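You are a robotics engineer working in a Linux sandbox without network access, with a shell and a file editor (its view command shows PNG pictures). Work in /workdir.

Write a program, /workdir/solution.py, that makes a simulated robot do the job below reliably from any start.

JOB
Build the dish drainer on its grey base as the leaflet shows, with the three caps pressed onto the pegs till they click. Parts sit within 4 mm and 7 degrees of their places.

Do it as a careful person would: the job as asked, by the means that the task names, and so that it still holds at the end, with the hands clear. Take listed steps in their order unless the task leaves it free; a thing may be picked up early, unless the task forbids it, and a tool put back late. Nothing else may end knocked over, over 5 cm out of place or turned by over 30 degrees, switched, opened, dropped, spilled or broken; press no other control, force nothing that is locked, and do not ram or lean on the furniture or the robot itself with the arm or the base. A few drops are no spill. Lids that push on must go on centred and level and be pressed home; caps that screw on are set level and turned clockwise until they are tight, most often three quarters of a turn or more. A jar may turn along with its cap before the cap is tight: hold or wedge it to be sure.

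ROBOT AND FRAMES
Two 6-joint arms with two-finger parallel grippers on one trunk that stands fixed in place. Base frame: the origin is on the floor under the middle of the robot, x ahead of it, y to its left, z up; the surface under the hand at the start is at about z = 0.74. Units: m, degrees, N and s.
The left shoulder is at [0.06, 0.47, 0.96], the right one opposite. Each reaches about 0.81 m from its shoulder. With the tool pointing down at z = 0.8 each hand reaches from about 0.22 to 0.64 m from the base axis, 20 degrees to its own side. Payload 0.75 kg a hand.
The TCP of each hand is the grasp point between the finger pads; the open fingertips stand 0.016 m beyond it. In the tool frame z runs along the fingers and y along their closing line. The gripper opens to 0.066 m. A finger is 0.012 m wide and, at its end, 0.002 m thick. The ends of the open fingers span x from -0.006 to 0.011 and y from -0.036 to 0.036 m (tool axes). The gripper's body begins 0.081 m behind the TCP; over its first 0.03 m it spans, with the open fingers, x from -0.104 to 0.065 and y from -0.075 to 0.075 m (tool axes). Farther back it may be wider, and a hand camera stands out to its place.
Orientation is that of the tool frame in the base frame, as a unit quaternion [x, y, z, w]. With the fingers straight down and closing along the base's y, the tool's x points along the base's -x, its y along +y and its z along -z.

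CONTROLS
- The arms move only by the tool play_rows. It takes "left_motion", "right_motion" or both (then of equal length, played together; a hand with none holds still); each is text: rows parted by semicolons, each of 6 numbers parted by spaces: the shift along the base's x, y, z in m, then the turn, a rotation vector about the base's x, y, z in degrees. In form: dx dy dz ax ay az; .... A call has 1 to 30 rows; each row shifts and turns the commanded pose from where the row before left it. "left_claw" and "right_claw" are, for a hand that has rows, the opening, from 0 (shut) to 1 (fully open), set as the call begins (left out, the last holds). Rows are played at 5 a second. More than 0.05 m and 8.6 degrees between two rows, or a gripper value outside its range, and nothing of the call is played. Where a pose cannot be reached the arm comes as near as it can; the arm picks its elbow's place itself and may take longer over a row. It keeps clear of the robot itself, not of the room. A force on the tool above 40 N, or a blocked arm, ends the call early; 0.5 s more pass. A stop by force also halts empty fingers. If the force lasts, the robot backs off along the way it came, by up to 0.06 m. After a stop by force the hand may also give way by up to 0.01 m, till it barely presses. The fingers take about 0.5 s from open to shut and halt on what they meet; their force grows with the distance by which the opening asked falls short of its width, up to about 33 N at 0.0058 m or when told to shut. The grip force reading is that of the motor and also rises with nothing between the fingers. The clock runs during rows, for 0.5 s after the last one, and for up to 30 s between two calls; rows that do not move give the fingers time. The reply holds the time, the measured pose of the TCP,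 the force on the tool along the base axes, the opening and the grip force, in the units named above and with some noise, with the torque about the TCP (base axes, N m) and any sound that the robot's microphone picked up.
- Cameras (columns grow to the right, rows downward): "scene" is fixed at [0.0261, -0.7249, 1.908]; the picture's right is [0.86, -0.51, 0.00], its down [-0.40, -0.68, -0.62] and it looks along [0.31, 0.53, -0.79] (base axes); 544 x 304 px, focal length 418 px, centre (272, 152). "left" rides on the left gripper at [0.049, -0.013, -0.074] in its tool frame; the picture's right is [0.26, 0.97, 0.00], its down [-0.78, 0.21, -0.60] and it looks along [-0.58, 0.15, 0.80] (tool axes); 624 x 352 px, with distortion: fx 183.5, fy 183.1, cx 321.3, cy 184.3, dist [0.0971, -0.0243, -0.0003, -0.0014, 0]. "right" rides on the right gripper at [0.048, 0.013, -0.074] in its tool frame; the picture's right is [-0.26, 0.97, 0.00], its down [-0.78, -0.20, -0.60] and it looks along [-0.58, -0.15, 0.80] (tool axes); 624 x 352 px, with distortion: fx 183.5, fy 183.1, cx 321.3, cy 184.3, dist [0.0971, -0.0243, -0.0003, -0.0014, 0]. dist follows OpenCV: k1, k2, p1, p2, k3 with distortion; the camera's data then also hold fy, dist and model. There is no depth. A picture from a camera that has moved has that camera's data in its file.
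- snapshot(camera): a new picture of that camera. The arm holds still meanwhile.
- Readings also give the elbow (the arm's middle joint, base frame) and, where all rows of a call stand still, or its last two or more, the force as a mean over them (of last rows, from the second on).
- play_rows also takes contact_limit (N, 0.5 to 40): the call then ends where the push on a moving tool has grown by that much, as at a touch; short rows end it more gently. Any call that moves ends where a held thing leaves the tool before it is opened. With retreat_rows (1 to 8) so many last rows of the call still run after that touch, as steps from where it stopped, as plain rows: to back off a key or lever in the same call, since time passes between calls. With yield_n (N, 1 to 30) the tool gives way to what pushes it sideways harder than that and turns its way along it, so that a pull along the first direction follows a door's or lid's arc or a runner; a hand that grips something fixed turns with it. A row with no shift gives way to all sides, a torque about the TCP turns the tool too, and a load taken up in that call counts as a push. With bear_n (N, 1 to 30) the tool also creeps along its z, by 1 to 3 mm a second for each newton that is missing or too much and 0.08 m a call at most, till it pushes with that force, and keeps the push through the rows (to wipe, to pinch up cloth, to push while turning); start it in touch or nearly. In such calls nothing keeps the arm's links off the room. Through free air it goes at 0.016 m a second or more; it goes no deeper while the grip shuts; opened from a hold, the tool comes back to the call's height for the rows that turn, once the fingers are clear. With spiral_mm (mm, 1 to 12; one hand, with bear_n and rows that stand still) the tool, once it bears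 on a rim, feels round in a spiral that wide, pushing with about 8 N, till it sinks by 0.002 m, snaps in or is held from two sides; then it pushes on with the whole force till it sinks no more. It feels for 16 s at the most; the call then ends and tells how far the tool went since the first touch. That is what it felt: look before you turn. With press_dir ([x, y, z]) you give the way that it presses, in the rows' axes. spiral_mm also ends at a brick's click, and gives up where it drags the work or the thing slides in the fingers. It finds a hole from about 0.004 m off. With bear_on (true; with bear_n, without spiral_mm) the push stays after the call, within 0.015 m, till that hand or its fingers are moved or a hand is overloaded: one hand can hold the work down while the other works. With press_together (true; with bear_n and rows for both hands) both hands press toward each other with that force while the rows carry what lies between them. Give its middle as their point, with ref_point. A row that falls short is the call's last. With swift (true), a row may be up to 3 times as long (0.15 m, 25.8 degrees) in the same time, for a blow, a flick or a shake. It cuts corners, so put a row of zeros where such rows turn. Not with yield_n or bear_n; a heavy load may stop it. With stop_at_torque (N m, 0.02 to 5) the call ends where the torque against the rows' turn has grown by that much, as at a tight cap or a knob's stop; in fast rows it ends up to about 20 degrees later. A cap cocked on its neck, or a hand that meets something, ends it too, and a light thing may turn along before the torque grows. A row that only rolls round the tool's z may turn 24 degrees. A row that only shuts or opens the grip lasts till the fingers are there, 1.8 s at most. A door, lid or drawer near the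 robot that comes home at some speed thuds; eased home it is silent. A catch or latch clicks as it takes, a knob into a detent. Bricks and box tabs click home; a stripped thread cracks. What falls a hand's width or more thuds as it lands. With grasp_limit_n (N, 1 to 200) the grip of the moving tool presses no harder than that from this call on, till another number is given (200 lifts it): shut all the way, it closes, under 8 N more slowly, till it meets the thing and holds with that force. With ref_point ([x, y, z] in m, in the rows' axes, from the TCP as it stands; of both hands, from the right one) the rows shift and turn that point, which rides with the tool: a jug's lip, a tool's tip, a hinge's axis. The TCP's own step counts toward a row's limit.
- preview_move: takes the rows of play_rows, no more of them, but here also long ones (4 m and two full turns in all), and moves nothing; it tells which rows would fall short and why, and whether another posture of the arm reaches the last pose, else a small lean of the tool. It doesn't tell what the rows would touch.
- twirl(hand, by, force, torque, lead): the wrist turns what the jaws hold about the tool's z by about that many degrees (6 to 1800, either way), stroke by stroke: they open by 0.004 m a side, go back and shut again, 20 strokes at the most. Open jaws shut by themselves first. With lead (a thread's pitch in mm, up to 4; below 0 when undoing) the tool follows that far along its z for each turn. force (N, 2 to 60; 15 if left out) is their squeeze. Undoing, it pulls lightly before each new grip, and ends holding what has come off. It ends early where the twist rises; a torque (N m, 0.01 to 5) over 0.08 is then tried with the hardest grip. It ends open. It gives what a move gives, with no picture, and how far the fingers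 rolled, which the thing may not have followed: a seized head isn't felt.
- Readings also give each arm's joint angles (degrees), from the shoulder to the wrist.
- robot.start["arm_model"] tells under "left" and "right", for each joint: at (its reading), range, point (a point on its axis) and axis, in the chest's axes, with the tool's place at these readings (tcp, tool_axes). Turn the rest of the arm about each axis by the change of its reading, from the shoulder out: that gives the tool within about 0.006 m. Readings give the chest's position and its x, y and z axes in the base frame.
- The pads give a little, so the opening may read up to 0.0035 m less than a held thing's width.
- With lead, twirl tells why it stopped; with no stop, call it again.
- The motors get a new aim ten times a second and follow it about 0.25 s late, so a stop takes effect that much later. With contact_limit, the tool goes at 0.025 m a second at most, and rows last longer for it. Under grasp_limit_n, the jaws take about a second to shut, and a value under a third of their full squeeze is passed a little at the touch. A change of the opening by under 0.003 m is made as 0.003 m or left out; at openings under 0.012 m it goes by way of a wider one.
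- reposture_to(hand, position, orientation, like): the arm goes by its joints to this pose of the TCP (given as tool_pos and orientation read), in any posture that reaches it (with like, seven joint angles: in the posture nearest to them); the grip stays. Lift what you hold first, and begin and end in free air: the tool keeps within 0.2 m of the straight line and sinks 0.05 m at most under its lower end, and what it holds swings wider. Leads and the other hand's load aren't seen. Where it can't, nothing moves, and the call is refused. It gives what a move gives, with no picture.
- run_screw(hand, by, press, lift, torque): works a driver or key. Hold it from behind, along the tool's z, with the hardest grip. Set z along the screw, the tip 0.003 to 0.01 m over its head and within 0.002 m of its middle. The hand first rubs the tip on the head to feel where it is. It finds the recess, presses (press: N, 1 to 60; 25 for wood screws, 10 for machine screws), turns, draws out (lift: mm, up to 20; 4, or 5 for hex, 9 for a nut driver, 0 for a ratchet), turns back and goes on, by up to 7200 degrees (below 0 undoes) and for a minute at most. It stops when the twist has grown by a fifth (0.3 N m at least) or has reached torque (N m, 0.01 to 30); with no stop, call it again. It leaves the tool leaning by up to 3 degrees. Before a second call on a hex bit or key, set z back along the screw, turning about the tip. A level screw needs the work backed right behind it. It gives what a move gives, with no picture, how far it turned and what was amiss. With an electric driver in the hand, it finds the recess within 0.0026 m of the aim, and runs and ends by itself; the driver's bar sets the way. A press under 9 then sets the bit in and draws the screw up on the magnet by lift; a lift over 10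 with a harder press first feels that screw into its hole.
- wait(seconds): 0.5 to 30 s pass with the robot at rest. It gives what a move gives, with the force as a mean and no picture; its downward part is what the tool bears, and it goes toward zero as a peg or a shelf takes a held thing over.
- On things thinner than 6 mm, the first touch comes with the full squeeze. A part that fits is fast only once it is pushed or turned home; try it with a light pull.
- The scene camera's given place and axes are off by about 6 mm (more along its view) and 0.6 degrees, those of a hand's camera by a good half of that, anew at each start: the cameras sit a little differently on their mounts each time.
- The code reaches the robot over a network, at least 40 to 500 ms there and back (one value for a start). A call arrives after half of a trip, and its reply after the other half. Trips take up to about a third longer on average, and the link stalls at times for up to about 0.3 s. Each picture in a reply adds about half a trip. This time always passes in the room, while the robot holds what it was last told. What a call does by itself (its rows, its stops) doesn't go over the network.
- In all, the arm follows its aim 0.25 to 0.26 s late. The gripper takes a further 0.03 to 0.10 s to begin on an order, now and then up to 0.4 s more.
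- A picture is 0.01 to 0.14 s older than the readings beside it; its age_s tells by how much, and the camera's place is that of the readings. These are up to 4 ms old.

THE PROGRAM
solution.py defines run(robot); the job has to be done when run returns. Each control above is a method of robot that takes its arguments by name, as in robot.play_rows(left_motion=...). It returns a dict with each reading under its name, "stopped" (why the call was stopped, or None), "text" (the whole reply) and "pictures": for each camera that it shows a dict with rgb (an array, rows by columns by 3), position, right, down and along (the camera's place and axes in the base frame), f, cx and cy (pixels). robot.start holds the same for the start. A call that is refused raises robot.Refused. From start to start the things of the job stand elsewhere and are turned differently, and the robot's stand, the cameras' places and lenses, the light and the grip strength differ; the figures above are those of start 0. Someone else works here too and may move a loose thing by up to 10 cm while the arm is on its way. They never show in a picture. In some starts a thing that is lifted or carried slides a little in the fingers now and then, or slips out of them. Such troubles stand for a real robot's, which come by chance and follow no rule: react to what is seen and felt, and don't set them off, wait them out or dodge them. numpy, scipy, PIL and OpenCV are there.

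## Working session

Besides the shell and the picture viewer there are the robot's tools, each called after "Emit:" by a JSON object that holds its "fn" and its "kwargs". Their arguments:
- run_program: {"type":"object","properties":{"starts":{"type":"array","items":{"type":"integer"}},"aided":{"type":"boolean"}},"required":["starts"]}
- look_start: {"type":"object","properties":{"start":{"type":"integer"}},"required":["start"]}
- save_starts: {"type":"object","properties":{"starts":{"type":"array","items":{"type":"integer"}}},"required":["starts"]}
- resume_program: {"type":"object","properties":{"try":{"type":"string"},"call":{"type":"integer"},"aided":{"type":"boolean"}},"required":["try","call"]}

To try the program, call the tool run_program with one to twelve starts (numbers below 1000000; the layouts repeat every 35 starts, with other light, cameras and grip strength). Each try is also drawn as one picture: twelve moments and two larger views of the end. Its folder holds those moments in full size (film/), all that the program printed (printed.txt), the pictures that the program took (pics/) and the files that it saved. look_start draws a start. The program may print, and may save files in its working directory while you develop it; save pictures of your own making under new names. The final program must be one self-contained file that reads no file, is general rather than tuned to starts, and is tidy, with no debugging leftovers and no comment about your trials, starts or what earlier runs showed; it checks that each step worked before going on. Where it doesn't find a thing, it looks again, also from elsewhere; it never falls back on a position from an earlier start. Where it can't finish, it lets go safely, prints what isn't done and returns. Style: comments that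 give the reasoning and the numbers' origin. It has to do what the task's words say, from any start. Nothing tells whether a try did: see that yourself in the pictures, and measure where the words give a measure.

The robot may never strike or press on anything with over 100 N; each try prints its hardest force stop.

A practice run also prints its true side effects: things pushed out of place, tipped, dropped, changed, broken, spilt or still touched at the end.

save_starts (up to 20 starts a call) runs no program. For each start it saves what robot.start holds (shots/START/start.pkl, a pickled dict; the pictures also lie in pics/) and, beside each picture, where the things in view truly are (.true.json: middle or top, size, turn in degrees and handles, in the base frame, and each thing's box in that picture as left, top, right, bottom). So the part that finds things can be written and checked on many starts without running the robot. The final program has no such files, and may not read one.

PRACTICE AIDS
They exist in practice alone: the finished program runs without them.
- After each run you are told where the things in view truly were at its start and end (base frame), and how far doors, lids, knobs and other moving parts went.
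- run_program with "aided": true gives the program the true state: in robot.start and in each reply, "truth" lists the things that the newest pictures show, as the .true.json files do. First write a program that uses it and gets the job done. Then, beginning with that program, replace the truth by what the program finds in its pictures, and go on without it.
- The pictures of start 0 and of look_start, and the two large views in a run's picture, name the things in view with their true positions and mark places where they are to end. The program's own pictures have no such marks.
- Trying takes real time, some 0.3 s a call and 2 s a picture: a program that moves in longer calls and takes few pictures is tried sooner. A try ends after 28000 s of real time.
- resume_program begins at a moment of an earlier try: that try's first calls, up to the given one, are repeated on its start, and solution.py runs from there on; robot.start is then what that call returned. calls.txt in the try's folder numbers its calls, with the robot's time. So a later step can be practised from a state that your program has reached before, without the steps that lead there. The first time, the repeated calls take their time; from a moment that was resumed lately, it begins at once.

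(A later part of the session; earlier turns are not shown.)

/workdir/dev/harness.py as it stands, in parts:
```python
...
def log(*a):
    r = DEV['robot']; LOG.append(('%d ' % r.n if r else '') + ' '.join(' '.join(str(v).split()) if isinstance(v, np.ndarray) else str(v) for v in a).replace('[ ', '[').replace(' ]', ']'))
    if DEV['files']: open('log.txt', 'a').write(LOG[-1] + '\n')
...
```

```bash
cd /workdir; ls runs/036_start62/v01[45]* runs/036_start62/pics | head -20; cat src/c_picture.py; grep -n "def support" -A45 src/f_world.py
```

```text
runs/036_start62/v0140.jpg
runs/036_start62/v0144.jpg
runs/036_start62/v0146.jpg
runs/036_start62/v0149.jpg
runs/036_start62/v0153.jpg
runs/036_start62/v0155.jpg
runs/036_start62/v0157.jpg
runs/036_start62/v0159.jpg

runs/036_start62/pics:
000_left.json
000_left.png
000_right.json
000_right.png
000_scene.json
000_scene.png
013_left.json
013_left.png
016_left.json
016_left.png


# ----------------------------------------------------------------------------
# Pictures
# ----------------------------------------------------------------------------
def soft(x, zero, one):
    """Rises from 0 at 'zero' to 1 at 'one'."""
    return np.clip((x - zero) / (one - zero), 0, 1)


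class Picture:
    """A picture with its lens, and for each material a map of how much a pixel looks like it."""
    _rays = {}

    def __init__(self, data):
        self.rgb = np.asarray(data["rgb"], np.float32)
        self.height, self.width = self.rgb.shape[:2]
        self.focal = np.array([data["f"], data.get("fy", data["f"])])
        self.centre = np.array([data["cx"], data["cy"]])
        self.dist = np.array(data.get("dist", np.zeros(5)), float)
        axes = np.c_[data["right"], data["down"], data["along"]]
        self.given = pose(Rotation.from_matrix(axes).as_matrix(), data["position"])
        self.free = np.ones((self.height, self.width), bool)

    def project(self, X):
        """Pixels of points in the camera's frame, and which of them lie in the picture."""
        z = np.maximum(X[:, 2], 1e-4)
        x, y = X[:, 0] / z, X[:, 1] / z
        r2 = np.minimum(x * x + y * y, 4.0)     # the lens polynomial folds back beyond the corners
        k1, k2, p1, p2, k3 = self.dist
        k = 1 + r2 * (k1 + r2 * (k2 + r2 * k3))
        uv = np.c_[x * k + 2 * p1 * x * y + p2 * (r2 + 2 * x * x), y * k + p1 * (r2 + 2 * y * y) + 2 * p2 * x * y]
        uv = uv * self.focal + self.centre
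        inside = (X[:, 2] > 0.01) & (r2 < 3.3) & (uv > 2).all(1) & (uv < (self.width - 3, self.height - 3)).all(1)
        return uv, inside

    def look_up(self, X):
        """The same for a grid of points, ready for cv2.remap, and without what the fingers hide."""
        uv, inside = self.project(X.reshape(-1, 3))
        uv = uv.reshape(*X.shape[:2], 2).astype(np.float32)
        return uv, inside.reshape(X.shape[:2]) & (cv2.remap(self.free.view(np.uint8), uv, None, cv2.INTER_NEAREST) > 0)

    def rays(self, uv):
        """Directions in the camera's frame, with z = 1."""
        xy = target = (np.asarray(uv, float) - self.centre) / self.focal
        for _ in range(6):
            xy = xy + 0.9 * (target - (self.project(np.c_[xy, np.ones(len(xy))])[0] - self.centre) / self.focal)
        return np.c_[xy, np.ones(len(xy))]

    def coarse_rays(self):
        """The rays of every second pixel."""
        key = (self.width, self.height, *self.focal, *self.centre)
        if key not in self._rays:
            v, u = np.mgrid[0:self.height:2, 0:self.width:2]
            self._rays[key] = self.rays(np.c_[u.ravel(), v.ravel()] + 0.5).astype(np.float32)
        return self._rays[key]

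    def full_size(self, coarse):
        coarse = coarse.reshape((self.height + 1) // 2, (self.width + 1) // 2)
        return cv2.resize(coarse.astype(np.uint8), (self.width, self.height), interpolation=cv2.INTER_NEAREST)

    def hide(self, hulls, camera, margin):
        """Marks what the hulls cover; 'camera' is the camera's pose in their frame."""
        rays = self.coarse_rays()
        hidden = np.zeros(len(rays), bool)
        for planes in (hull.planes for hull in hulls):
            height = (planes[:, :3] @ camera[:3, 3] + planes[:, 3]).astype(np.float32)
            rate = (planes[:, :3] @ camera[:3, :3]).astype(np.float32) @ rays.T
            t = -height[:, None] / np.where(np.abs(rate) < 1e-9, 1e-9, rate)
            hidden |= np.where(rate < 0, t, 0).max(0) < np.where(rate < 0, np.inf, t).min(0)
        disc = cv2.getStructuringElement(cv2.MORPH_ELLIPSE, (2 * margin + 1,) * 2)
        self.free &= cv2.dilate(self.full_size(hidden), disc) == 0

    def classify(self, on_table, usual):
        """Colours are taken as logarithms against the bare table's, which removes light, shade and cast.
        Where too little of the table shows, the camera's usual white has to do."""
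        self.smooth = cv2.GaussianBlur(self.rgb, (0, 0), 0.6)
        log = np.log(self.smooth + 6)
        warm, green, light = log[..., 0] - log[..., 2], log[..., 1] - (log[..., 0] + log[..., 2]) / 2, log.mean(2)
        grey = self.free & (np.abs(warm - 0.1) < 0.25) & (np.abs(green - 0.02) < 0.06) & (self.smooth.max(2) < 250)
        bare = grey & on_table
        if bare.sum() < 2000 and usual:
            self.white = np.median(usual, 0)
        else:
            bare = next(mask for mask in (bare, grey, self.free) if mask.sum() >= 300)
            bare = bare & (light >= np.percentile(light[bare], 30))
            self.white = np.array([np.median(c[bare]) for c in (warm, green, light)])
            usual.append(self.white)
        warm, green, light = warm - self.white[0], green - self.white[1], light - self.white[2]
        brown = soft(warm, 0.15, 0.38)
        yellow = soft(green - 0.06 * warm, -0.01, 0.03)
        teal = soft(green - 0.5 * warm, 0.22, 0.42) * soft(-warm, 0.12, 0.3)
        gloss = soft(green - 0.5 * warm, 0.04, 0.14) * soft(green, 0.01, 0.05)     # the cup pales toward its outline
        self.like = {PINE: brown * yellow, TEAL: teal, GLOSS: gloss, WALNUT: brown * (1 - yellow),
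                     GREY: soft(-light - 2.0 * np.minimum(warm, 0.2), 0.25, 0.6) * (1 - brown) * (1 - teal)}
        self.bare = soft(-np.abs(warm), -0.22, -0.12) * soft(-np.abs(green), -0.09, -0.05) * soft(light, -1.0, -0.7)
        self.light = light
164:    def support(self, picture):
165-        """For each body, how many pixels it should fill and which share of them has its colour."""
166-        bodies, (_, material, which) = self.bodies, self.render(picture, 1.5 * MM)
167-        pixels, coloured = np.zeros((2, len(bodies)))
168-        for kind, like in picture.like.items():
169-            m = (material == kind) & picture.free[::2, ::2].ravel()
170-            pixels += 4 * np.bincount(which[m], minlength=len(bodies))
171-            coloured += 4 * np.bincount(which[m], like[::2, ::2].ravel()[m] > 0.3, len(bodies))
172-        self.pose_hands()
173-        return {body: (n, k / max(n, 1)) for body, n, k in zip(bodies, pixels, coloured)}
174-
175-    def rows(self, outline):
176-        """How far each edge point moves along its normal with each of the unknowns."""
177-        hands = list(self.hands.values())
178-        columns = {**self.index, **{hand.tool: len(self.index) + i for i, hand in enumerate(hands)}}
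179-        J = outline.jacobian(columns)
180-        for hand in hands:
181-            of_tool = J[:, 6 * columns[hand.tool]:6 * columns[hand.tool] + 6]
182-            if of_tool.any():
183-                for node, M in hand.sensitivity(outline.picture.angles[hand.name]).items():
184-                    J[:, self.block(node)] += of_tool @ M
185-        return J[:, :len(self.P)]
186-
187-    def outline(self, picture, bodies):
188-        self.pose_hands(picture)
189-        outline = Outline(picture, picture.hand.camera, bodies, self.bodies)
190-        outline.locate()
191-        return outline
192-
193-    def blur(self, J, P=None):
194-        """How unsure each point's place is, in pixels."""
195-        return np.sqrt(np.maximum(((J @ (self.P if P is None else P)) * J).sum(1), 0))
196-
197-    def doubt(self, body, points, covariance=None):
198-        """How unsure these points of the body are across its axis, against its parent."""
199-        P = self.P[self.block(body), self.block(body)] if covariance is None else covariance
200-        return max(np.sqrt(np.trace(A @ P @ A.T) / 2) for point in points for A in [adjoint(shift(*-np.array(point)))[:2]])
201-
202-    def foresee(self, picture, body, T):
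203-        """The covariance that a held body would be left with after a picture like this one from the tool pose T."""
204-        picture.hand.tool.T = T
205-        outline = Outline(picture, picture.hand.camera, [body], self.bodies)
206-        outline.locate()
207-        J = outline.jacobian({body: 0})
208-        self.pose_hands()
209-        P = self.P[self.block(body), self.block(body)]
```

View /workdir/runs/036_start62/v0149.jpg

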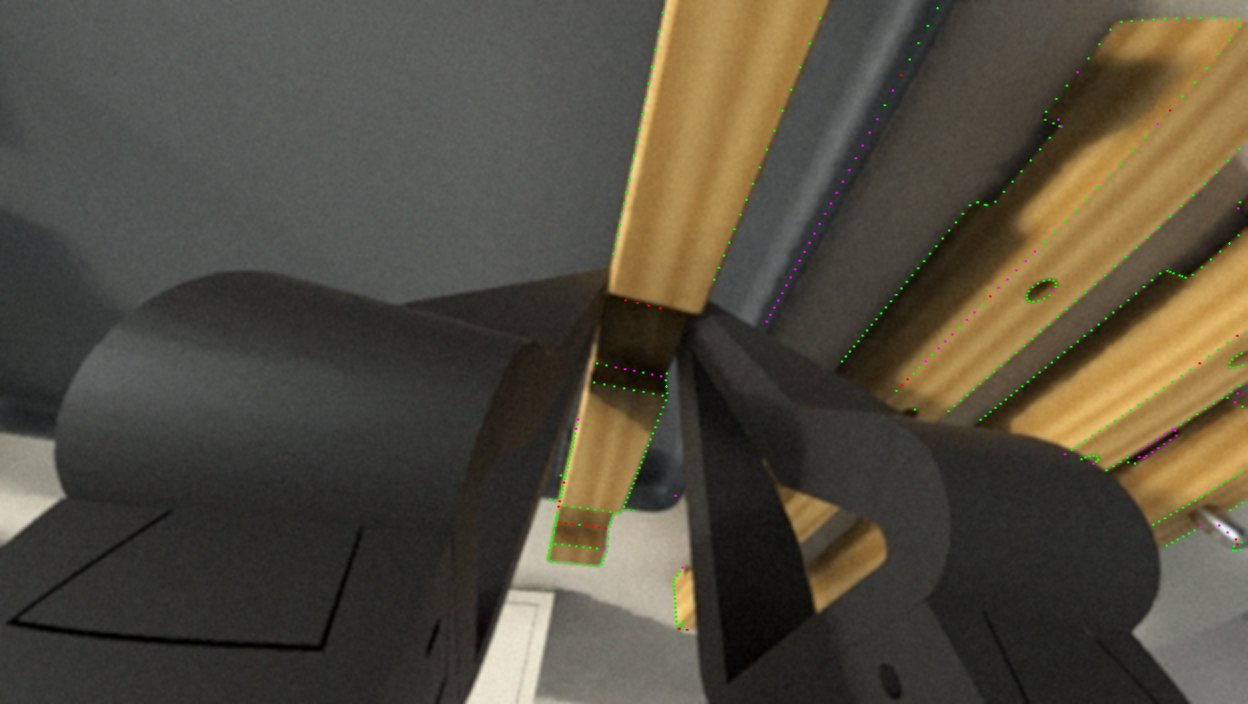

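```bash
cd /workdir; grep -n "TROUBLE\|GIVEUP\|SEARCH\|found\|PICK\|PLACE\|TOW" runs/036_start62/log.txt | sed -n 28,75p | cut -c1-170; sed -n 405,416p runs/036_start62/calls.txt | cut -c1-400; sed -n 1,163p src/f_world.py
```

```text
261:316 PICK left peg rail [0.505 0.489 0.74] reach 0.497 lean 15 q456 -0 69 -1
267:332 PLACE left peg rail [0.446 0.113 0.757] reach 0.491 lean 15 q456 -15 46 -121
303:376 PICK left hoop [0.477 -0.103 0.745] reach 0.578 lean 41 q456 -9 34 -50
310:391 PLACE left hoop [0.331 0.157 0.768] reach 0.548 lean 41 q456 2 111 121
324:410 PICK right hoop [0.473 -0.147 0.745] reach 0.478 lean 15 q456 -2 45 46
326:411 TROUBLE out of reach
330:411 PICK right hoop [0.466 -0.235 0.745] reach 0.423 lean 15 q456 1 38 35
332:412 TROUBLE out of reach
336:412 PICK right hoop [0.466 -0.235 0.745] reach 0.511 lean 18 q456 -14 77 -135
338:413 TROUBLE out of reach
342:413 PICK right hoop [0.463 -0.279 0.745] reach 0.517 lean 22 q456 -8 85 37
344:414 TROUBLE out of reach
348:414 PICK left hoop [0.331 0.157 0.768] reach 0.427 lean 0 q456 0 58 -51
354:428 PLACE left hoop [0.33 0.205 0.768] reach 0.392 lean 0 q456 0 54 -46
368:446 PICK right hoop [0.463 -0.279 0.745] reach 0.363 lean 38 q456 63 33 -31
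374:467 PLACE right hoop [0.331 0.157 0.768] reach 0.564 lean 38 q456 6 37 65
387:493 SEARCH close ('peg', array([0.598, 0.155, 0.821]))
394:506 SEARCH close ('peg', array([0.655, 0.128, 0.733]))
402:514 SEARCH wide ('peg', array([0.642, 0.1  , 0.737]))
421:543 SEARCH wide ('peg', array([0.672, 0.104, 0.744]))
438:577 SEARCH close ('peg', array([0.626, 0.084, 0.786]))
446:590 SEARCH wide ('peg', array([0.642, 0.097, 0.734]))
463:621 GIVEUP not found: peg
405 689.4 s play_rows
406 689.8 s snapshot
407 691.5 s play_rows
408 693.3 s play_rows
409 695.1 s play_rows
410 695.6 s snapshot
411 698.1 s play_rows
412 699.4 s play_rows
413 700.8 s play_rows
414 702.1 s play_rows
415 708.4 s play_rows
416 708.8 s snapshot


# ----------------------------------------------------------------------------
# What is known: the poses of the parts and the errors of both arms, with one
# covariance over all of them (an iterated Kalman filter on the edges seen).
# ----------------------------------------------------------------------------
TABLE_Z = 0.74


def sigma(x, y, z, rx, ry, rz):
    """Six standard deviations, given in mm and degrees."""
    return np.array([x * MM, y * MM, z * MM, rx * DEG, ry * DEG, rz * DEG])


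def level(xy, yaw):
    """The uncertainty of a thing that is known to stand flat."""
    return sigma(xy, xy, 0.15, 0.05, 0.05, yaw)


def adjoint(T):
    """Takes a twist in the frame T to the frame of T's parent."""
    R, (x, y, z) = T[:3, :3], T[:3, 3]
    return np.block([[R, np.array([[0, -z, y], [z, 0, -x], [-y, x, 0]]) @ R], [np.zeros((3, 3)), R]])


class Hand:
    """Where a hand truly is. The task puts it some millimetres and degrees off its readings; an offset for
    each joint and for the arm's base explains that to 0.5 mm and 0.08 degrees, and 'slack' holds the rest."""
    SLACK = sigma(0.5, 0.5, 0.5, 0.08, 0.08, 0.08)

    def __init__(self, world, name, start):
        self.world, self.name = world, name
        model = start["arm_model"][name]
        read = pose(Rotation.from_matrix(np.array(model["tool_axes"]).T).as_matrix(),
                    np.add(model["tcp"], start["chest position"]))
        self.given_mount = inv(read) @ Picture(start["pictures"][name]).given
        self.tool = Node(name + " tool", read)
        self.base = world.add(Node(name + " base", shift(*SHOULDER[name])), sigma(7, 4, 3, 0.3, 0.3, 0.3))
        self.offsets = world.add(Angles(name + " offsets", np.zeros(6)), np.array([1.2, 0.6, 0.6, 3, 2, 2.8]) * DEG)
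        self.slack = world.add(Node(name + " slack", np.eye(4)), self.SLACK)
        self.camera = world.add(Node(name + " camera", self.given_mount, self.tool), sigma(2, 2, 3.5, 0.25, 0.25, 0.25))
        self.q, self.gap = inverse(name, read), start[name + "_finger_gap"]
        self.last_seen, self.whites = read, []

    def tool_at(self, q):
        return self.base.T @ shift(*-SHOULDER[self.name]) @ forward(self.name, q + self.offsets.T)[0] @ self.slack.T

    def nominal(self, T):
        """The true pose T as an arm without errors in base and slack would have to take it."""
        return shift(*SHOULDER[self.name]) @ inv(self.base.T) @ T @ inv(self.slack.T)

    def angles_for(self, T, near=None):
        return inverse(self.name, self.nominal(T), near) - self.offsets.T

    def sensitivity(self, q):
        """The tool's own twist for a change of the base, of the offsets and of the slack."""
        true_q = q + self.offsets.T
        R = forward(self.name, true_q)[0][:3, :3]
        return {self.base: adjoint(inv(self.tool.T) @ self.base.T),
                self.offsets: np.kron(np.eye(2), R.T) @ jacobian(self.name, true_q), self.slack: np.eye(6)}

    def forget_slack(self):
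        """The slack holds for one neighbourhood: it fades over 0.15 m or 40 degrees."""
        way = untwist(inv(self.last_seen) @ self.tool.T)
        keep = np.exp(-np.linalg.norm(way[:3]) / 0.15 - np.linalg.norm(way[3:]) / (40 * DEG) - 0.03)
        self.slack.T = twist(keep * untwist(self.slack.T))
        self.world.loosen(self.slack, self.SLACK * np.sqrt(1 - keep ** 2), keep)
        self.last_seen = self.tool.T


class World:
    """'bodies' are the things whose place is known; 'scenery' only stands in the way of hands and eyes."""

    def __init__(self):
        self.index, self.P, self.hands, self.bodies, self.scenery = {}, np.zeros((0, 0)), {}, [], []

    def add(self, node, spread):
        self.index[node] = len(self.index)
        self.P = np.pad(self.P, (0, 6))
        self.loosen(node, spread)
        return node

    def block(self, node):
        return slice(6 * self.index[node], 6 * self.index[node] + 6)

    def loosen(self, node, spread, keep=1.0, axes=None):
        """Adds uncertainty, along the node's own axes or those of the frame 'axes' (given in the node's frame)."""
        b = self.block(node)
        self.P[b] *= keep
        self.P[:, b] *= keep
        A = np.eye(6) if axes is None else adjoint(axes)
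        self.P[b, b] += A @ np.diag(np.square(spread)) @ A.T

    def put(self, node, T, spread, parent=None, axes=None):
        """Starts the node afresh at T under 'parent'."""
        node.T, node.parent = T, parent
        self.loosen(node, spread, 0.0, axes)
        self.bodies = [body for body in self.bodies if body is not node] + [node]

    def forget(self, node):
        self.bodies = [body for body in self.bodies if node not in body.chain()]

    def turn_round(self, node):
        """Takes the other end of a symmetric thing for its front."""
        b, signs = self.block(node), np.array([-1, -1, 1, -1, -1, 1])
        node.T = node.T @ flat(0, 0, np.pi)
        self.P[b] *= signs[:, None]
        self.P[:, b] *= signs

    def spread(self, node):
        return np.sqrt(np.diag(self.P)[self.block(node)])

    def save(self):
        return {node: (node.T, node.parent) for node in self.index}, self.P.copy(), self.bodies

    def restore(self, saved):
        for node, (T, parent) in saved[0].items():
            node.T, node.parent = T, parent
        self.P, self.bodies = saved[1].copy(), saved[2]
        self.pose_hands()

    def shift_from(self, saved, x):
        for node, i in self.index.items():
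            node.T = node.moved(saved[0][node][0], x[6 * i:6 * i + 6])

    def pose_hands(self, picture=None):
        """Sets the hands as they stood for that picture, or as they stand now."""
        for name, hand in self.hands.items():
            hand.tool.T = hand.tool_at(hand.q if picture is None else picture.angles[name])

    def take(self, hand, data):
        """Makes a picture ready for use."""
        picture = Picture(data)
        hand.q = refine(hand.name, hand.q, picture.given @ inv(hand.given_mount))
        picture.hand, picture.gap = hand, hand.gap
        picture.angles = {name: h.q.copy() for name, h in self.hands.items()}
        self.pose_hands()
        hand.forget_slack()
        self.pose_hands()
        self.prepare(picture)
        return picture

    def prepare(self, picture):
        hand = picture.hand
        C = hand.camera.world()
        picture.free[:] = True
        picture.hide(fingers(round(picture.gap / MM)), hand.camera.T, 4 + int(2.5 * self.spread(hand.camera)[:2].max() / MM))
        for other in self.hands.values():
            seen_from = inv(other.tool.T) @ C
            if other is not hand and np.linalg.norm(seen_from[:3, 3]) < 0.55:
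                picture.hide(fingers(round(other.gap / MM)) + PALM, seen_from, 4)
        rays = picture.coarse_rays() @ C[:3, :3].T
        x, y, _ = (C[:3, 3] + rays * ((TABLE_Z - C[2, 3]) / np.minimum(rays[:, 2:], -1e-3))).T
        bare = (np.abs(x - 0.52) < 0.24) & (np.abs(y) < 0.6)
        bare[bare] = np.isinf(cast([body for body in self.bodies if body.shape.material == GREY], C[:3, 3], rays[bare])[0])
        picture.classify(picture.full_size(bare) > 0, hand.whites)

    def render(self, picture, shrink=0.0):
        """Depth, material and body for every second pixel."""
        self.pose_hands(picture)
        C = picture.hand.camera.world()
        return cast(self.bodies + self.scenery, C[:3, 3], picture.coarse_rays() @ C[:3, :3].T, shrink)
```

```bash
cd /workdir; grep -n "TROUBLE\|GIVEUP\|SEARCH\|found\|PICK\|PLACE\|TOW\|END\|plunge\|home\|rock\|down\|JUDGE" runs/036_start66/log.txt | head -70 | cut -c1-190; tail -5 runs/036_start66/log.txt | cut -c1-900
```

```text
104:37 TOW right [-0.134 -0.025 0.] reach 0.538 lean 10 q456 8 55 -46
116:66 PICK left bearer [0.458 0.356 0.74] reach 0.484 lean 15 q456 -4 67 -11
122:84 PLACE left bearer [0.401 0.009 0.746] reach 0.534 lean 16 q456 16 54 113
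125:91   down [-0.1 -1.4 -0.5] F [0.1 -0.4 3.9]
127:95   END [-0. -1.2 0.2 -0. -0.2 0.5]
128:95 PICK right bearer [0.4 0.008 0.746] reach 0.554 lean 12 q456 -12 61 66
134:111 PLACE right bearer [0.397 -0.161 0.746] reach 0.415 lean 12 q456 -15 36 61
137:129   plunge [-0.4 0.1 11.8] 0.5 3 [0.5 -0.2 6.3] F [-1.3 0.6 2.2] sd [0.5 0.2] 
138:130   plunge [-0.4 0.1 11.8] 0.5 3 [-0.2 0.7 0.7] F [0.2 0. 3.] sd [0.5 0.2] 
139:131   down [1. 1.5 0.8] F [-5.3 -6.5 2.2]
140:132   down [0.9 1.2 -1.2] F [0.2 0.9 2.9]
142:133   home [0.7 1. -1.] -0.9
144:137   END [0.2 0.3 -0.9 -0.3 -0.2 0.1]
147:137 PICK left bearer [0.665 0.488 0.74] reach 0.582 lean 12 q456 -12 70 75
153:161 PLACE left bearer [0.402 0.079 0.746] reach 0.481 lean 12 q456 13 46 -62
157:170   plunge [-0.4 -0.1 12.5] 0.5 0 [-0.5 1.5 3.6] F [-0.7 0.7 2.2] sd [0.7 0.3] 
158:171   plunge [-0.4 -0.1 12.5] 0.5 0 [0.4 0.9 -1.2] F [0.6 1.4 2.8] sd [0.7 0.3] 
159:172   down [0.5 0.8 -1.5] F [2.6 -3.1 3.]
161:173   home [0.5 0.9 -0.8] -0.8
163:177   END [-0. 0.5 -0.5 0.1 0.1 -0.1]
166:177 PICK left hoop rail [0.502 0.201 0.74] reach 0.450 lean 12 q456 13 39 -51
173:196 PLACE left hoop rail [0.4 -0.04 0.757] reach 0.544 lean 12 q456 -9 56 44
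176:204   plunge [-0.2 -0.5 18.] 0.7 0 [0.3 -1.5 13.4] F [-7.3 9.4 1.2] sd [0.3 0.3] 
179:221   plunge [0. 2. 15.6] 2.0 3 [-0.6 0.4 8.8] F [-8. 11.2 1.2] sd [0.3 0.4] 
180:222   plunge [0. 2. 15.6] 2.0 3 [0.6 0.3 5.8] F [1.6 -1.2 4.3] sd [0.3 0.4] 
181:223   down [-0.3 0.5 -0.7] F [-0.5 3.1 4.6]
183:224   home [-0.6 0.1 -0.4] 0.1
185:228   END [-0.2 -0.3 -0.2 -0.4 0.2 -0.2]
188:228 PICK left hoop rail [0.528 0.252 0.74] reach 0.457 lean 12 q456 10 38 -36
194:248 PLACE left hoop rail [0.324 -0.039 0.757] reach 0.516 lean 12 q456 -8 50 36
197:260   plunge [0. -0. 18.5] 0.4 1 [-0.9 0.3 11.6] F [-0.1 -0.8 2.9] sd [0.3 0.5] 
198:261   plunge [0. -0. 18.5] 0.4 1 [-0.7 0. 5.1] F [1.3 -1.3 2.1] sd [0.3 0.5] 
199:262   down [-0.2 1.4 -0.1] F [-5.9 8.7 2.2]
201:263   home [-0.3 0.6 0.1] 0.3
203:267   END [-0.8 -0.8 -0.6 -0.1 0.6 -0.]
206:267 PICK left peg rail [0.508 0.314 0.74] reach 0.376 lean 12 q456 12 27 -36
212:282 PLACE left peg rail [0.476 -0.042 0.757] reach 0.583 lean 12 q456 -9 68 49
215:299   plunge [-0.4 -0.6 18.5] 0.8 3 [-0.3 0.4 11.8] F [2.1 -3.3 1.2] sd [0.3 0.4] 
216:300   plunge [-0.4 -0.6 18.5] 0.8 3 [-0.1 1.1 5.7] F [-4.1 3.1 1.9] sd [0.4 0.4] 
217:301   down [0. 1.6 -0.1] F [5.7 -3.7 1.3]
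220:302   home [0.2 1.5 -0.2] 0.1
222:306   END [-0.5 -0.3 0. 0.2 0.3 -0.]
223:306 SEARCH close ('bearer', array([0.399, -0.16 ,  0.746]))
230:319   found bearer [0.399 -0.16 0.746] True up 1.00
233:319 PICK right hoop [0.614 -0.417 0.745] reach 0.517 lean 29 q456 33 57 -18
239:336 PLACE right hoop [0.363 0.056 0.768] reach 0.515 lean 29 q456 4 37 61
244:354   plunge [-0.4 -0.5 20.4] 0.7 2 [0.2 0.2 11.3] F [1.1 -0.1 2.8] sd [0.2 0.2 0.2 0.3] 
245:355   plunge [-0.4 -0.5 20.4] 0.7 2 [0.2 0.5 5.2] F [1.6 -0.6 2.6] sd [0.2 0.2 0.2 0.3] 
246:356   down [-0.3 2. 0.8] F [-0.9 -2.3 3.8]
248:357   home [0.1 2.6 0.3] 0.4
250:361   END [-0.2 0.9 0.7 -1.1 -0.1 -0.1]
253:361 PICK right hoop [0.613 -0.373 0.745] reach 0.517 lean 22 q456 21 54 -5
259:377 PLACE right hoop [0.362 0.008 0.768] reach 0.501 lean 21 q456 -2 44 63
264:395   plunge [-0.4 -0.7 19.6] 0.9 2 [-0.2 -0.4 12.8] F [0.1 -1.2 2.6] sd [0.2 0.2 0.2 0.3] 
265:396   plunge [-0.4 -0.7 19.6] 0.9 2 [-0.3 -0.4 6.5] F [0. -0.6 2.7] sd [0.2 0.2 0.2 0.3] 
266:397   down [0.1 0.7 0.3] F [-1.4 -3. 4.5]
268:398   home [-0.1 0.3 0.4] 0.4
270:402   END [-0. -1.6 0.7 1.9 -0.1 -0.4]
273:402 PICK right hoop [0.613 -0.329 0.745] reach 0.528 lean 15 q456 8 55 9
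279:420 PLACE right hoop [0.362 -0.04 0.768] reach 0.487 lean 15 q456 -7 51 63
285:435   plunge [-0. -0.6 17.3] 0.8 1 [0.7 0.6 12.8] F [0.6 1. 2.9] sd [0.3 0.2 0.3 0.3] 
286:436   plunge [-0. -0.6 17.3] 0.8 1 [0.8 0.6 8.8] F [0.9 0.4 2.4] sd [0.3 0.2 0.3 0.3] 
287:437   down [0.4 0.7 1.5] F [1.2 -0.2 2.7]
288:438   down [0.2 0.6 0.1] F [1. 1.5 3.9]
290:439   home [-0.4 0.3 0.4] 0.5
292:443   END [-0.1 -1.5 0.4 1.9 -0.1 -0.2]
293:443 SEARCH close ('hoop', array([0.363, 0.057, 0.768]))
300:456   found hoop [0.363 0.057 0.768] True up 1.00
303:456 PICK right hoop [0.612 -0.286 0.745] reach 0.538 lean 15 q456 6 56 14
309:476 PLACE right hoop [0.361 -0.136 0.768] reach 0.410 lean 15 q456 -5 41 56
830    see [0.4 -0.1 0.1] tray T(2 3 0 y-0.1 t-1)
832    see [0.1 -0.6 -0.2] tray T(2 3 0 y-0.1 t-1)
839    see [0.8 -0.1 0.3] tray T(2 3 0 y-0.1 t-1) ODD hoop 20/0.16 c512/0.99
841    see [0.7 0.1 -0.] tray T(2 3 0 y-0.1 t-1) ODD hoop 20/0.09 c576/1.00
845 JUDGE BAD br0.1 br2.2 hl1.4 hl0.7 pl2.6 hp2.0 hp0.8 hp2.8 hp2.8 hp2.1 pg4.0 pg4.0 pg2.7 cp2.6 cp4.1 calls 845 t 1140.0 cpu 148
```

```bash
cd /workdir; ls runs/036_start66 runs/036_start66/film | grep -v "^v0\|^ck"; cat dev/harness.py | sed -n 1,95p; grep -n "" runs/036_start66/log.txt | grep -o "^[0-9]*:[0-9]* \|tray T([^)]*)\| PICK.*\| PLACE.*\| press.*" | tr '\n' ' ' | sed 's/ [0-9]*:\([0-9]*\) /\n\1 /g' | awk '{k=$0; sub(/^[0-9]+ +/,"",k); if (k!=p && k!="") print; p=k}' | tail -60 | cut -c1-140
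```

```text
runs/036_start66:
calls.txt
film
film.png
log.pkl
log.txt
pics
printed.txt
solution.py
start.pkl

runs/036_start66/film:
00_0s.png
01_34s.png
02_98s.png
03_143s.png
04_204s.png
05_283s.png
06_433s.png
07_597s.png
08_780s.png
09_916s.png
10_1074s.png
11_1140s.png


# ---- development harness ----
import pickle, os, time, io, traceback
np.set_printoptions(suppress=True, linewidth=200, precision=3)
U = np.r_[[1000] * 3, [1 / DEG] * 3]
LOG, DEV = [], dict(robot=None, files=False)
def log(*a):
    r = DEV['robot']; LOG.append(('%d ' % r.n if r else '') + ' '.join(' '.join(str(v).split()) if isinstance(v, np.ndarray) else str(v) for v in a).replace('[ ', '[').replace(' ]', ']'))
    if DEV['files']: open('log.txt', 'a').write(LOG[-1] + '\n')
class Rec:
    def __init__(s, robot, n=0):
        s.r, s.start, s.Refused, s.n, s.log, s.truth, s.last = robot, robot.start, robot.Refused, n, [], [], {}
    def __getattr__(s, name):
        def call(**kw):
            r = getattr(s.r, name)(**kw); s.n += 1; s.last = r
            if r.get('truth') and name == 'snapshot': s.truth = r['truth']
            s.log.append((s.n, name, kw, {k: v for k, v in r.items() if k != 'pictures'}))
            more = [l for l in r['text'].split('\n') if not l.startswith(('left_', 'right_', 'chest', 't:')) and 'joints allow' not in l]
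            if more and name != 'snapshot': log('  !!', ' | '.join(more)[:300])
            return r
        return call
def shared():
    d = {k: v for k, v in globals().items() if isinstance(v, type) and v.__module__ == Job.__module__}
    d.update({'S' + k: v for k, v in SHAPES.items()}); d.update({'K' + k: v for k, v in KINDS.items()}); d['robot'] = DEV['robot']
    return d
def dumps(job):
    ids = {id(v): k for k, v in shared().items()}; f = io.BytesIO(); p = pickle.Pickler(f); p.persistent_id = lambda o: ids.get(id(o))
    job.scene.outlines = []; p.dump(job); return f.getvalue()
def loads(b):
    u = pickle.Unpickler(io.BytesIO(b)); u.persistent_load = shared().__getitem__; return u.load()
def upgrade(job):
    for a in job.arms.values(): a.__dict__.setdefault('whites', []); a.__dict__.setdefault('failed', []); a.__dict__.setdefault('hold', None)
    job.scene.__dict__.setdefault('margin', 0.0015); job.__dict__.setdefault('sweeps', 1); job.__dict__.setdefault('tray_set', True)
    for b in job.scene.index: b.__dict__.setdefault('doubts', 0); b.__dict__.setdefault('quality', 2.0)
    job.scene.__dict__.setdefault('scenery', [])
    job.scene.__dict__.setdefault('reachable', (AREA.xy[..., 0] > job.scene.edge) & (FROM_SHOULDERS.min(0) < 0.8))
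def checkpoint(job, name):
    job.mark = name
    if DEV['files']:
        open('ck%04d.pkl' % DEV['robot'].n, 'wb').write(dumps(job)); pickle.dump(DEV['robot'].log, open('log.pkl', 'wb'))
    log('CK', name, 't', DEV['robot'].last.get('t'))
def describe(arm, T):
    q = inverse(arm.name, T) / DEG
    return 'reach %.3f lean %.0f q456 %.0f %.0f %.0f' % (np.linalg.norm(wrist_of(arm.name, T)), np.arccos(np.clip(-T[2, 2], -1, 1)) / DEG, *q[3:])
def relative_spread(w, arm, body, spot):
    pts = [(-.038, 0, 0), (.038, 0, 0)] if body.kind == 'hoop' else [(0, 0, 0)]
    def f(): w.pose_hands(); return (apply(body.world(), pts) - apply(spot.goal(), pts))[:, :2].ravel()
    saved, f0 = w.save(), f(); nodes = [body, arm.slack, arm.offsets, arm.base, w.tray] + [s.body for s in spot.supports if s.body]; J = np.zeros((len(f0), len(w.P)))
    for n in nodes:
        for i in range(6):
            T = n.T; n.T = n.moved(T, np.eye(6)[i] * 1e-5); J[:, w.block(n).start + i] = (f() - f0) * 1e5; n.T = T
    w.pose_hands(); return (np.sqrt(np.diag(J @ w.P @ J.T)) * 1000).round(1)
def DRAW(o, k=2):
    im = cv2.resize(o.picture.rgb.astype(np.uint8)[..., ::-1], None, fx=k, fy=k, interpolation=cv2.INTER_CUBIC)
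    for uv, e, st in zip(o.uv, o.residual(), o.strength):
        cv2.circle(im, tuple(np.rint(((uv + .5) * k - .5) * 16).astype(int)), 10, (255, 0, 255) if st < .15 else (0, 255, 0) if abs(e) < .9 else (0, 0, 255), -1, cv2.LINE_AA, 4)
    return im
MIDDLE = dict(tray=10, bearer=13, hoop=49, peg=55, cap=9, cup=44.5, holder=12); MIDDLE['hoop rail'] = 14; MIDDLE['peg rail'] = 21.5
def versus(b):
    X = b.world(); c = apply(X, (0, 0, MIDDLE[b.kind] * MM)); ts = [t for t in DEV['robot'].truth if TKIND.get(t['name'], t['name']) == b.kind]
    if not ts: return ''
    t = min(ts, key=lambda t: np.linalg.norm(c - t['centre'])); d = (c - t['centre']) * 1000
    return ' T(%.0f %.0f %.0f y%.1f t%.0f)' % (*d, wrap(yaw_of(X) / DEG - t['yaw'], 90) * (b.kind not in ('peg', 'cap', 'cup')), np.arccos(np.clip(X[2, 2], -1, 1)) / DEG - t['tilt'])
def note_view(job, arm, picture, saved, fits, colours, odd, needed):
    w = job.scene
    if DEV['files']: cv2.imwrite('v%04d.jpg' % getattr(picture, 'n', DEV['robot'].n), DRAW(w.outlines[0]) if w.outlines else picture.rgb[..., ::-1].astype(np.uint8), [1, 85])
    after, T1 = w.save(), arm.camera.world(); w.restore(saved); T0 = arm.camera.world(); w.restore(after); needed = [b for b in needed if b in saved[0]]
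    log('   see', (untwist(inv(T0) @ T1) * U).round(1)[:3], *['%s %s %d/%.2f c%.2f' % (b.kind, ' '.join(str((untwist(inv(saved[0][b][0]) @ b.T) * U).round(1)).split()), *fits.get(b, (0, 0)), colours.get(b, (0, 0))[1]) + versus(b) for b in needed], 'tray' + versus(w.tray),
        *['ODD %s %d/%.2f c%d/%.2f' % (b.kind, *fits[b], *colours[b]) for b in odd])
TKIND = {'drainer base': 'tray', 'notched bearer': 'bearer', 'plate hoop': 'hoop', 'glass peg': 'peg', 'cutlery cup': 'cup', 'peg cap': 'cap', 'hoop holder': 'holder'}
def judge(truth):
    B = [(k, flat(*t['centre'][:2], (t['yaw'] + (90 if k in ('bearer', 'hoop') else 0)) * DEG, t['foot_top_z'][0])) for t in truth for k in [TKIND.get(t['name'], t['name'])]]
    tray = [T for k, T in B if k == 'tray']
    if not tray: return 'no truth'
    res = []
    for turn in (0, np.pi):
        out = []
        for k, T in B:
            if k in KINDS:
                e = min(((untwist(inv(tray[0] @ flat(0, 0, turn) @ S) @ T)[:3] * 1000) for S in dict(STEPS)[k]), key=np.linalg.norm); out.append((k, np.linalg.norm(e)))
        res.append(out)
    out = min(res, key=lambda o: sum(min(e, 20) for _, e in o))
    return 'JUDGE %s ' % ('ok' if max(e for _, e in out) < 3.5 else 'BAD') + ' '.join('%s%s%.1f' % (k[0], k[-1], e) for k, e in out)
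def dev_run(robot):
    t = time.process_time(); DEV['files'] = True; pickle.dump(robot.start, open('start.pkl', 'wb'))
    r = DEV['robot'] = Rec(robot); resume = robot.start.get('t', 0) > 0
    try:
        if resume:
            f = open('/workdir/dev/resume.txt').read().strip(); r.n = int(f[-8:-4]); job = loads(open('/workdir/runs/' + f, 'rb').read()); upgrade(job); job.resume()
        else: Job(r).run()
    except Exception:
        log(traceback.format_exc()); print(traceback.format_exc()[-300:])
    pickle.dump(r.log, open('log.pkl', 'wb')); r.snapshot(camera='scene')
    log(judge(r.truth), 'calls', r.n, 't', r.log[-2][3].get('t'), 'cpu %.0f' % (time.process_time() - t)); print(LOG[-1])
561  tray T(2 3 0 y0.0 t-1)
563  tray T(2 3 0 y0.0 t-1)
572  tray T(2 3 0 y0.0 t0)
576  tray T(2 3 0 y0.0 t-1)
580  tray T(2 3 0 y0.0 t-1)
596  tray T(2 3 0 y0.0 t-1)
600  tray T(2 3 0 y0.0 t-1)
608  tray T(2 3 0 y-0.0 t-1)
619  tray T(2 3 0 y-0.0 t0)
623  tray T(2 3 0 y-0.0 t-1)
636  tray T(2 3 0 y-0.0 t-1)
636  tray T(2 3 0 y0.0 t-1)
636  tray T(2 2 0 y0.0 t-1)
636  tray T(2 3 0 y0.0 t-1)
642  tray T(2 3 0 y0.0 t-1)
650  tray T(2 3 0 y0.0 t-1)
654  tray T(2 3 0 y0.0 t-1)
656  tray T(2 2 0 y-0.0 t-1)
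668  tray T(2 2 0 y-0.0 t0)
672  tray T(2 2 0 y-0.0 t-1)
676  tray T(2 3 0 y-0.0 t-1)
689  tray T(2 3 0 y-0.0 t-1)
692  tray T(2 3 0 y-0.0 t-1)
701   press 4 [-0.2 -0.8 0.6] F [2.6 2.6 4.2] 
702   press 7 [0.8 0.9 -0.1] F [-4.4 -6.4 6.7] 
703   press 10 [0.7 -0. -0.3] F [-4.6 -7.3 10.5] 
704   press 13 [1.7 1.1 -0.2] F [4.2 3.5 12.7] 
705   press 16 [-1.2 -1. -0.3] F [8.4 8.7 6.5] 
706   press 19 [-2.1 0.5 -0.6] F [-3.7 -5.8 14.1] 
707   press 22 [-0.2 0.3 -1.4] F [-2.8 -3.2 14.] heard: snap
712  tray T(2 3 0 y-0.0 t-1)
715  tray T(2 3 0 y-0.0 t-1)
727  tray T(2 3 0 y-0.0 t-1)
730  tray T(2 3 0 y-0.0 t-1)
732  tray T(2 3 0 y-0.0 t-1)
735  tray T(2 3 0 y-0.0 t-1)
739   press 4 [-0.6 0.4 1.5] F [-2. -1.8 4.6] 
740   press 7 [0.9 1.8 1.1] F [5.7 7. 10.4] 
741   press 10 [-1.4 -0.7 1.4] F [8.4 10.3 4.7] 
742   press 13 [0.4 1.5 1.1] F [-6.3 -7.1 8.6] 
743   press 16 [-0.9 -0.3 1.3] F [7.2 9.9 6.3] 
744   press 19 [-1.2 -0.3 -0.] F [-1.8 0.4 13.6] heard: snap
749  tray T(2 3 0 y-0.0 t-1)
752  tray T(2 3 0 y-0.0 t-1)
767  tray T(2 3 0 y-0.0 t-1)
770  tray T(2 3 0 y-0.0 t-1)
776   press 4 [-0.9 -3.3 2.4] F [0.8 -0.3 2.1] 
777   press 7 [0.4 0.7 0.6] F [-4.2 -5.5 6.5] 
778   press 10 [0.9 2.2 0.2] F [2.1 2.2 10.6] 
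779   press 13 [-1.9 -3. 0.5] F [5. 6. 6.3] 
780   press 16 [0.1 0.7 0.1] F [-2.7 -5. 11.9] 
781   press 19 [0.9 1. -1.] F [1.2 2.9 14.9] heard: snap
786  tray T(2 3 0 y-0.1 t-1)
789  tray T(2 3 0 y-0.1 t-1)
805  tray T(2 3 0 y-0.1 t-1)
808  tray T(2 3 0 y-0.1 t-1)
810  tray T(2 3 0 y-0.0 t-1)
819  tray T(2 3 0 y-0.0 t0)
823  tray T(2 3 0 y-0.0 t-1)
830  tray T(2 3 0 y-0.1 t-1)
```

```bash
cd /workdir; cat > tmp/tr.py <<'E'
import pickle,sys,numpy as np
np.set_printoptions(suppress=True,precision=4,linewidth=200)
L=pickle.load(open('/workdir/runs/%s/log.pkl'%sys.argv[1],'rb'))
names=sys.argv[2].split(',')
last={}
for n,name,kw,r in L:
    for t in r.get('truth') or []:
        if any(k in t['name'] for k in names):
            key=(t['name'],tuple(np.round(np.array(t['centre'][:2])/0.05).astype(int)))
            v=np.r_[np.array(t['centre'])*1000,t['yaw'],t['tilt'],t['foot_top_z'][0]*1000]
            if key not in last or np.abs(v-last[key]).max()>float(sys.argv[3]):
                print(n,t['name'],v.round(1)); last[key]=v
E
python3 tmp/tr.py 036_start66 base,bearer 0.9 | head -60; sed -n 1,120p src/b_shapes.py | grep -n "SHAPES\|def " ; grep -n "SHAPES = " -B32 -A28 src/b_shapes.py
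```

```text
1 drainer base [528. -16. 750.  89.   0. 740.]
1 notched bearer [461. 351. 753. -91.   0. 740.]
1 notched bearer [ 668.  481.  753. -154.    0.  740.]
53 drainer base [530. -16. 750.  89.   0. 740.]
54 drainer base [400. -44. 750.  89.   0. 740.]
82 notched bearer [460. 351. 753. -91.   0. 740.]
83 notched bearer [460. 350. 780. -91.   0. 767.]
85 notched bearer [461. 350. 811. -91.   0. 798.]
86 notched bearer [399.   7. 808.  89.   1. 794.]
87 notched bearer [400.   6. 788.  89.   1. 774.]
89 notched bearer [402.   4. 773.  89.   0. 760.]
90 notched bearer [402.   4. 772.  89.   0. 759.]
91 notched bearer [400.   3. 759.  89.   0. 746.]
109 notched bearer [400.   4. 759.  89.   0. 746.]
110 notched bearer [401.   6. 788.  89.   0. 775.]
112 notched bearer [401.   5. 802.  89.   0. 789.]
113 notched bearer [ 393. -167.  801.   88.    0.  788.]
114 notched bearer [ 393. -167.  795.   89.    1.  781.]
116 notched bearer [ 395. -166.  781.   89.    0.  768.]
117 notched bearer [ 395. -165.  781.   89.    0.  767.]
118 notched bearer [ 395. -166.  775.   89.    0.  761.]
119 notched bearer [ 397. -166.  773.   88.    0.  760.]
120 notched bearer [ 395. -166.  782.   88.    0.  769.]
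121 notched bearer [ 395. -164.  778.   89.    0.  765.]
122 notched bearer [ 395. -166.  772.   88.    0.  758.]
123 notched bearer [ 395. -166.  780.   88.    0.  767.]
124 notched bearer [ 396. -163.  777.   89.    0.  764.]
125 notched bearer [ 397. -166.  773.   88.    0.  760.]
126 notched bearer [ 395. -164.  780.   89.    0.  767.]
127 notched bearer [ 395. -165.  775.   89.    0.  761.]
128 notched bearer [ 395. -165.  772.   89.    0.  759.]
129 notched bearer [ 396. -165.  766.   89.    0.  753.]
130 drainer base [399. -44. 750.  88.   1. 738.]
130 notched bearer [ 396. -164.  761.   89.    0.  748.]
131 drainer base [399. -44. 750.  88.   0. 740.]
131 notched bearer [ 397. -164.  761.   88.    0.  748.]
132 notched bearer [ 397. -164.  759.   89.    0.  746.]
134 drainer base [399. -44. 750.  88.   0. 739.]
135 drainer base [399. -44. 750.  88.   1. 738.]
135 notched bearer [ 397. -164.  758.   89.    1.  744.]
159 notched bearer [ 669.  481.  753. -154.    0.  740.]
160 notched bearer [ 670.  481.  781. -154.    0.  768.]
162 notched bearer [ 664.  479.  825. -154.    1.  812.]
163 notched bearer [399.  75. 825. -91.   1. 811.]
164 notched bearer [403.  76. 799. -91.   0. 786.]
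166 notched bearer [403.  74. 783. -91.   1. 768.]
167 notched bearer [403.  73. 783. -91.   1. 768.]
168 notched bearer [403.  75. 778. -91.   1. 764.]
169 notched bearer [402.  75. 774. -91.   1. 759.]
170 notched bearer [401.  76. 765. -91.   1. 750.]
171 drainer base [400. -44. 750.  88.   0. 740.]
171 notched bearer [ 397. -164.  759.   89.    0.  746.]
171 notched bearer [402.  76. 760. -91.   1. 746.]
175 notched bearer [402.  76. 759. -91.   0. 746.]
205 drainer base [399. -44. 750.  88.   0. 740.]
221 drainer base [400. -44. 750.  88.   0. 740.]
221 notched bearer [402.  75. 759. -92.   0. 746.]
222 drainer base [399. -44. 750.  88.   0. 739.]
222 notched bearer [ 397. -164.  759.   89.    0.  745.]
223 drainer base [399. -44. 750.  89.   0. 739.]
22:    def __init__(self):
25:    def line(self, a, b, kind=-1, spacing=2.5 * MM):
32:    def circle(centre, radius, axis):
40:    def ring(self, centre, radius, kind=-1, axis=UP):
44:    def rod(self, a, b, radius, material, ends=(True, True)):
51:    def bar(self, length, width, height, material, notches=(), notch_width=0.0, notch_z=(0.0, 0.0)):
70:    def done(self):
89:    def skin(self):
98:    def contour(self, eye):
120:    def cast(self, eye, rays, shrink=0.0):
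166-            x0, x1 = k * d.POCKET_X - d.POCKET_W / 2, k * d.POCKET_X + d.POCKET_W / 2
167-            s.line((x0, m * d.POCKET_Y, d.POCKET_H), (x1, m * d.POCKET_Y, d.POCKET_H), RIDGE)
168-            for xx in (x0, x1):
169-                s.line((xx, m * d.POCKET_Y0, d.POCKET_H), (xx, m * d.POCKET_Y, d.POCKET_H), RIDGE)
170-    S["bearer"].bar(d.BEARER_L, d.BEARER_W, d.BEARER_H, PINE, (-d.BN_X, 0, d.BN_X), d.BN_W, (d.BEARER_H - d.BN_D, d.BEARER_H))
171-    for name in ("rail", "hoop rail", "peg rail"):
172-        S[name].bar(d.RAIL_L, d.RAIL_W, d.RAIL_H, PINE, (-d.RN_X, d.RN_X), d.RN_W, (0, d.RN_D))
173-    for i in range(-2, 3):
174-        S["hoop rail"].ring((i * d.HOOP_PITCH, 0, d.RAIL_H), d.HOOP_HOLE, HOLE)
175-    for i in range(3):
176-        S["peg rail"].ring((d.PEG_X0 + i * d.PEG_PITCH, 0, d.RAIL_H), d.PEG_HOLE, HOLE)
177-    S["peg rail"].rod((d.PIN_X, 0, d.RAIL_H), (d.PIN_X, 0, d.RAIL_H + d.PIN_H), d.PIN_R, STEEL, (False, True))
178-    S["holder"].bar(d.HOLDER_L, d.HOLDER_W, d.HOLDER_H, WALNUT)
179-    S["leaflet"].bar(0.1, 0.44, 0.3, PAPER)     # an A3 sheet with its stand behind it
180-    s = S["hoop"]
181-    s.rod((-d.SLEEVE_L / 2, 0, d.HOOP_H), (d.SLEEVE_L / 2, 0, d.HOOP_H), d.SLEEVE_R, TEAL)
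182-    for k in (-1, 1):
183-        x = k * d.HOOP_SPAN / 2
184-        bend = [(x - k * d.BEND_R * (1 - np.cos(a)), 0, d.HOOP_H - d.BEND_R * (1 - np.sin(a))) for a in np.linspace(0, np.pi / 2, 4)]
185-        s.rod((x, 0, d.WIRE_R), bend[0], d.WIRE_R, STEEL, (False, False))
186-        s.balls.append((np.array([x, 0, d.WIRE_R]), d.WIRE_R))
187-        for a, b in zip(bend, bend[1:] + [(k * d.SLEEVE_L / 2, 0, d.HOOP_H)]):
188-            s.rod(a, b, d.WIRE_R, STEEL, (False, False))
189-    S["peg"].rod((0, 0, 0), (0, 0, d.PEG_H - d.TIP_H), d.PEG_R, PINE)
190-    S["peg"].rod((0, 0, d.PEG_H - d.TIP_H), (0, 0, d.PEG_H), d.TIP_R, PINE, (False, True))
191-    S["cap"].rod((0, 0, 0), (0, 0, d.CAP_SIDE), d.CAP_R, TEAL)
192-    S["cap"].rod((0, 0, d.CAP_SIDE), (0, 0, d.CAP_H), d.CAP_TOP, TEAL, (False, True))
193-    S["cup"].rod((0, 0, 0), (0, 0, d.LIP_Z), d.CUP_R, GLOSS, (True, False))
194-    S["cup"].rod((0, 0, d.LIP_Z), (0, 0, d.CUP_H), d.LIP_R, GLOSS)
195-    return {name: shape.done() for name, shape in S.items()}
196-
197-
198:SHAPES = make_shapes(DIM)
199-WIRE_R = DIM['WIRE_R'] * MM
200-
201-
202-class Hull:
203-    """A convex solid whose corners are given in mm."""
204-
205-    def __init__(self, corners):
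206-        self.corners = np.array(list(corners), float) * MM
207-        self.planes = np.unique(ConvexHull(self.corners).equations.round(6), axis=0)
208-
209-
210-# The finger on the tool's +y side at an opening of zero: the blade, and the bulge and root behind it.
211-# Triangulated from how its edges move in the hand's picture as the gripper opens.
212-FINGER = [[(8.3, 0, 16.4), (-1.5, 0, 16.4), (8.3, 2, 16.4), (-1.5, 2, 16.4), (19, 5, -37), (19, 25, -37),
213-           (-27.5, 7, -58), (-27.5, 29, -58), (17, 7, -58), (17, 29, -58)],
214-          [(x, y, z) for y in (6, 27) for x, z in ((19, -37), (24, -42), (26, -48), (25, -54), (21, -59), (16, -85),
215-                                                   (-27.5, -85), (-27.5, -58))]]
216-# The three straight edges near its tip that show against the background, with the finger on their left.
217-FINGER_EDGES = np.array([[(8.26, 0.09, 16.39), (-1.45, -0.04, 16.22)], [(15.64, 17.55, -20), (8.26, 2.04, 16.39)],
218-                         [(-1.45, -0.04, 16.22), (-16.09, 3.99, -25)]]) * MM
219-# The box that the task gives round the gripper's body. The body itself is a cross, as the other hand's camera
220-# shows: the fingers' rail, the small camera on its stalk, the large housing opposite, and the trunk up to the wrist.
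221-PALM_BOX = np.array(list(itertools.product((-104, 65), (-75, 75), (-81, -111)))) * MM
222-PALM = [Hull(itertools.product((-18, 15), (-75, 75), (-71, -103))),
223-        Hull((x, y, z) for y in (-27, 27) for x, z in ((57, -68), (67, -80), (54, -99), (15, -112), (15, -88))),
224-        Hull(itertools.product((-104, -28), (-30, 30), (-90, -145))),
225-        Hull([*itertools.product((-30, 26), (-35, 35), (-85,)), *itertools.product((-35, 35), (-35, 35), (-230,))])]
226-Exception ignored on flushing sys.stdout:
BrokenPipeError: [Errno 32] Broken pipe
```

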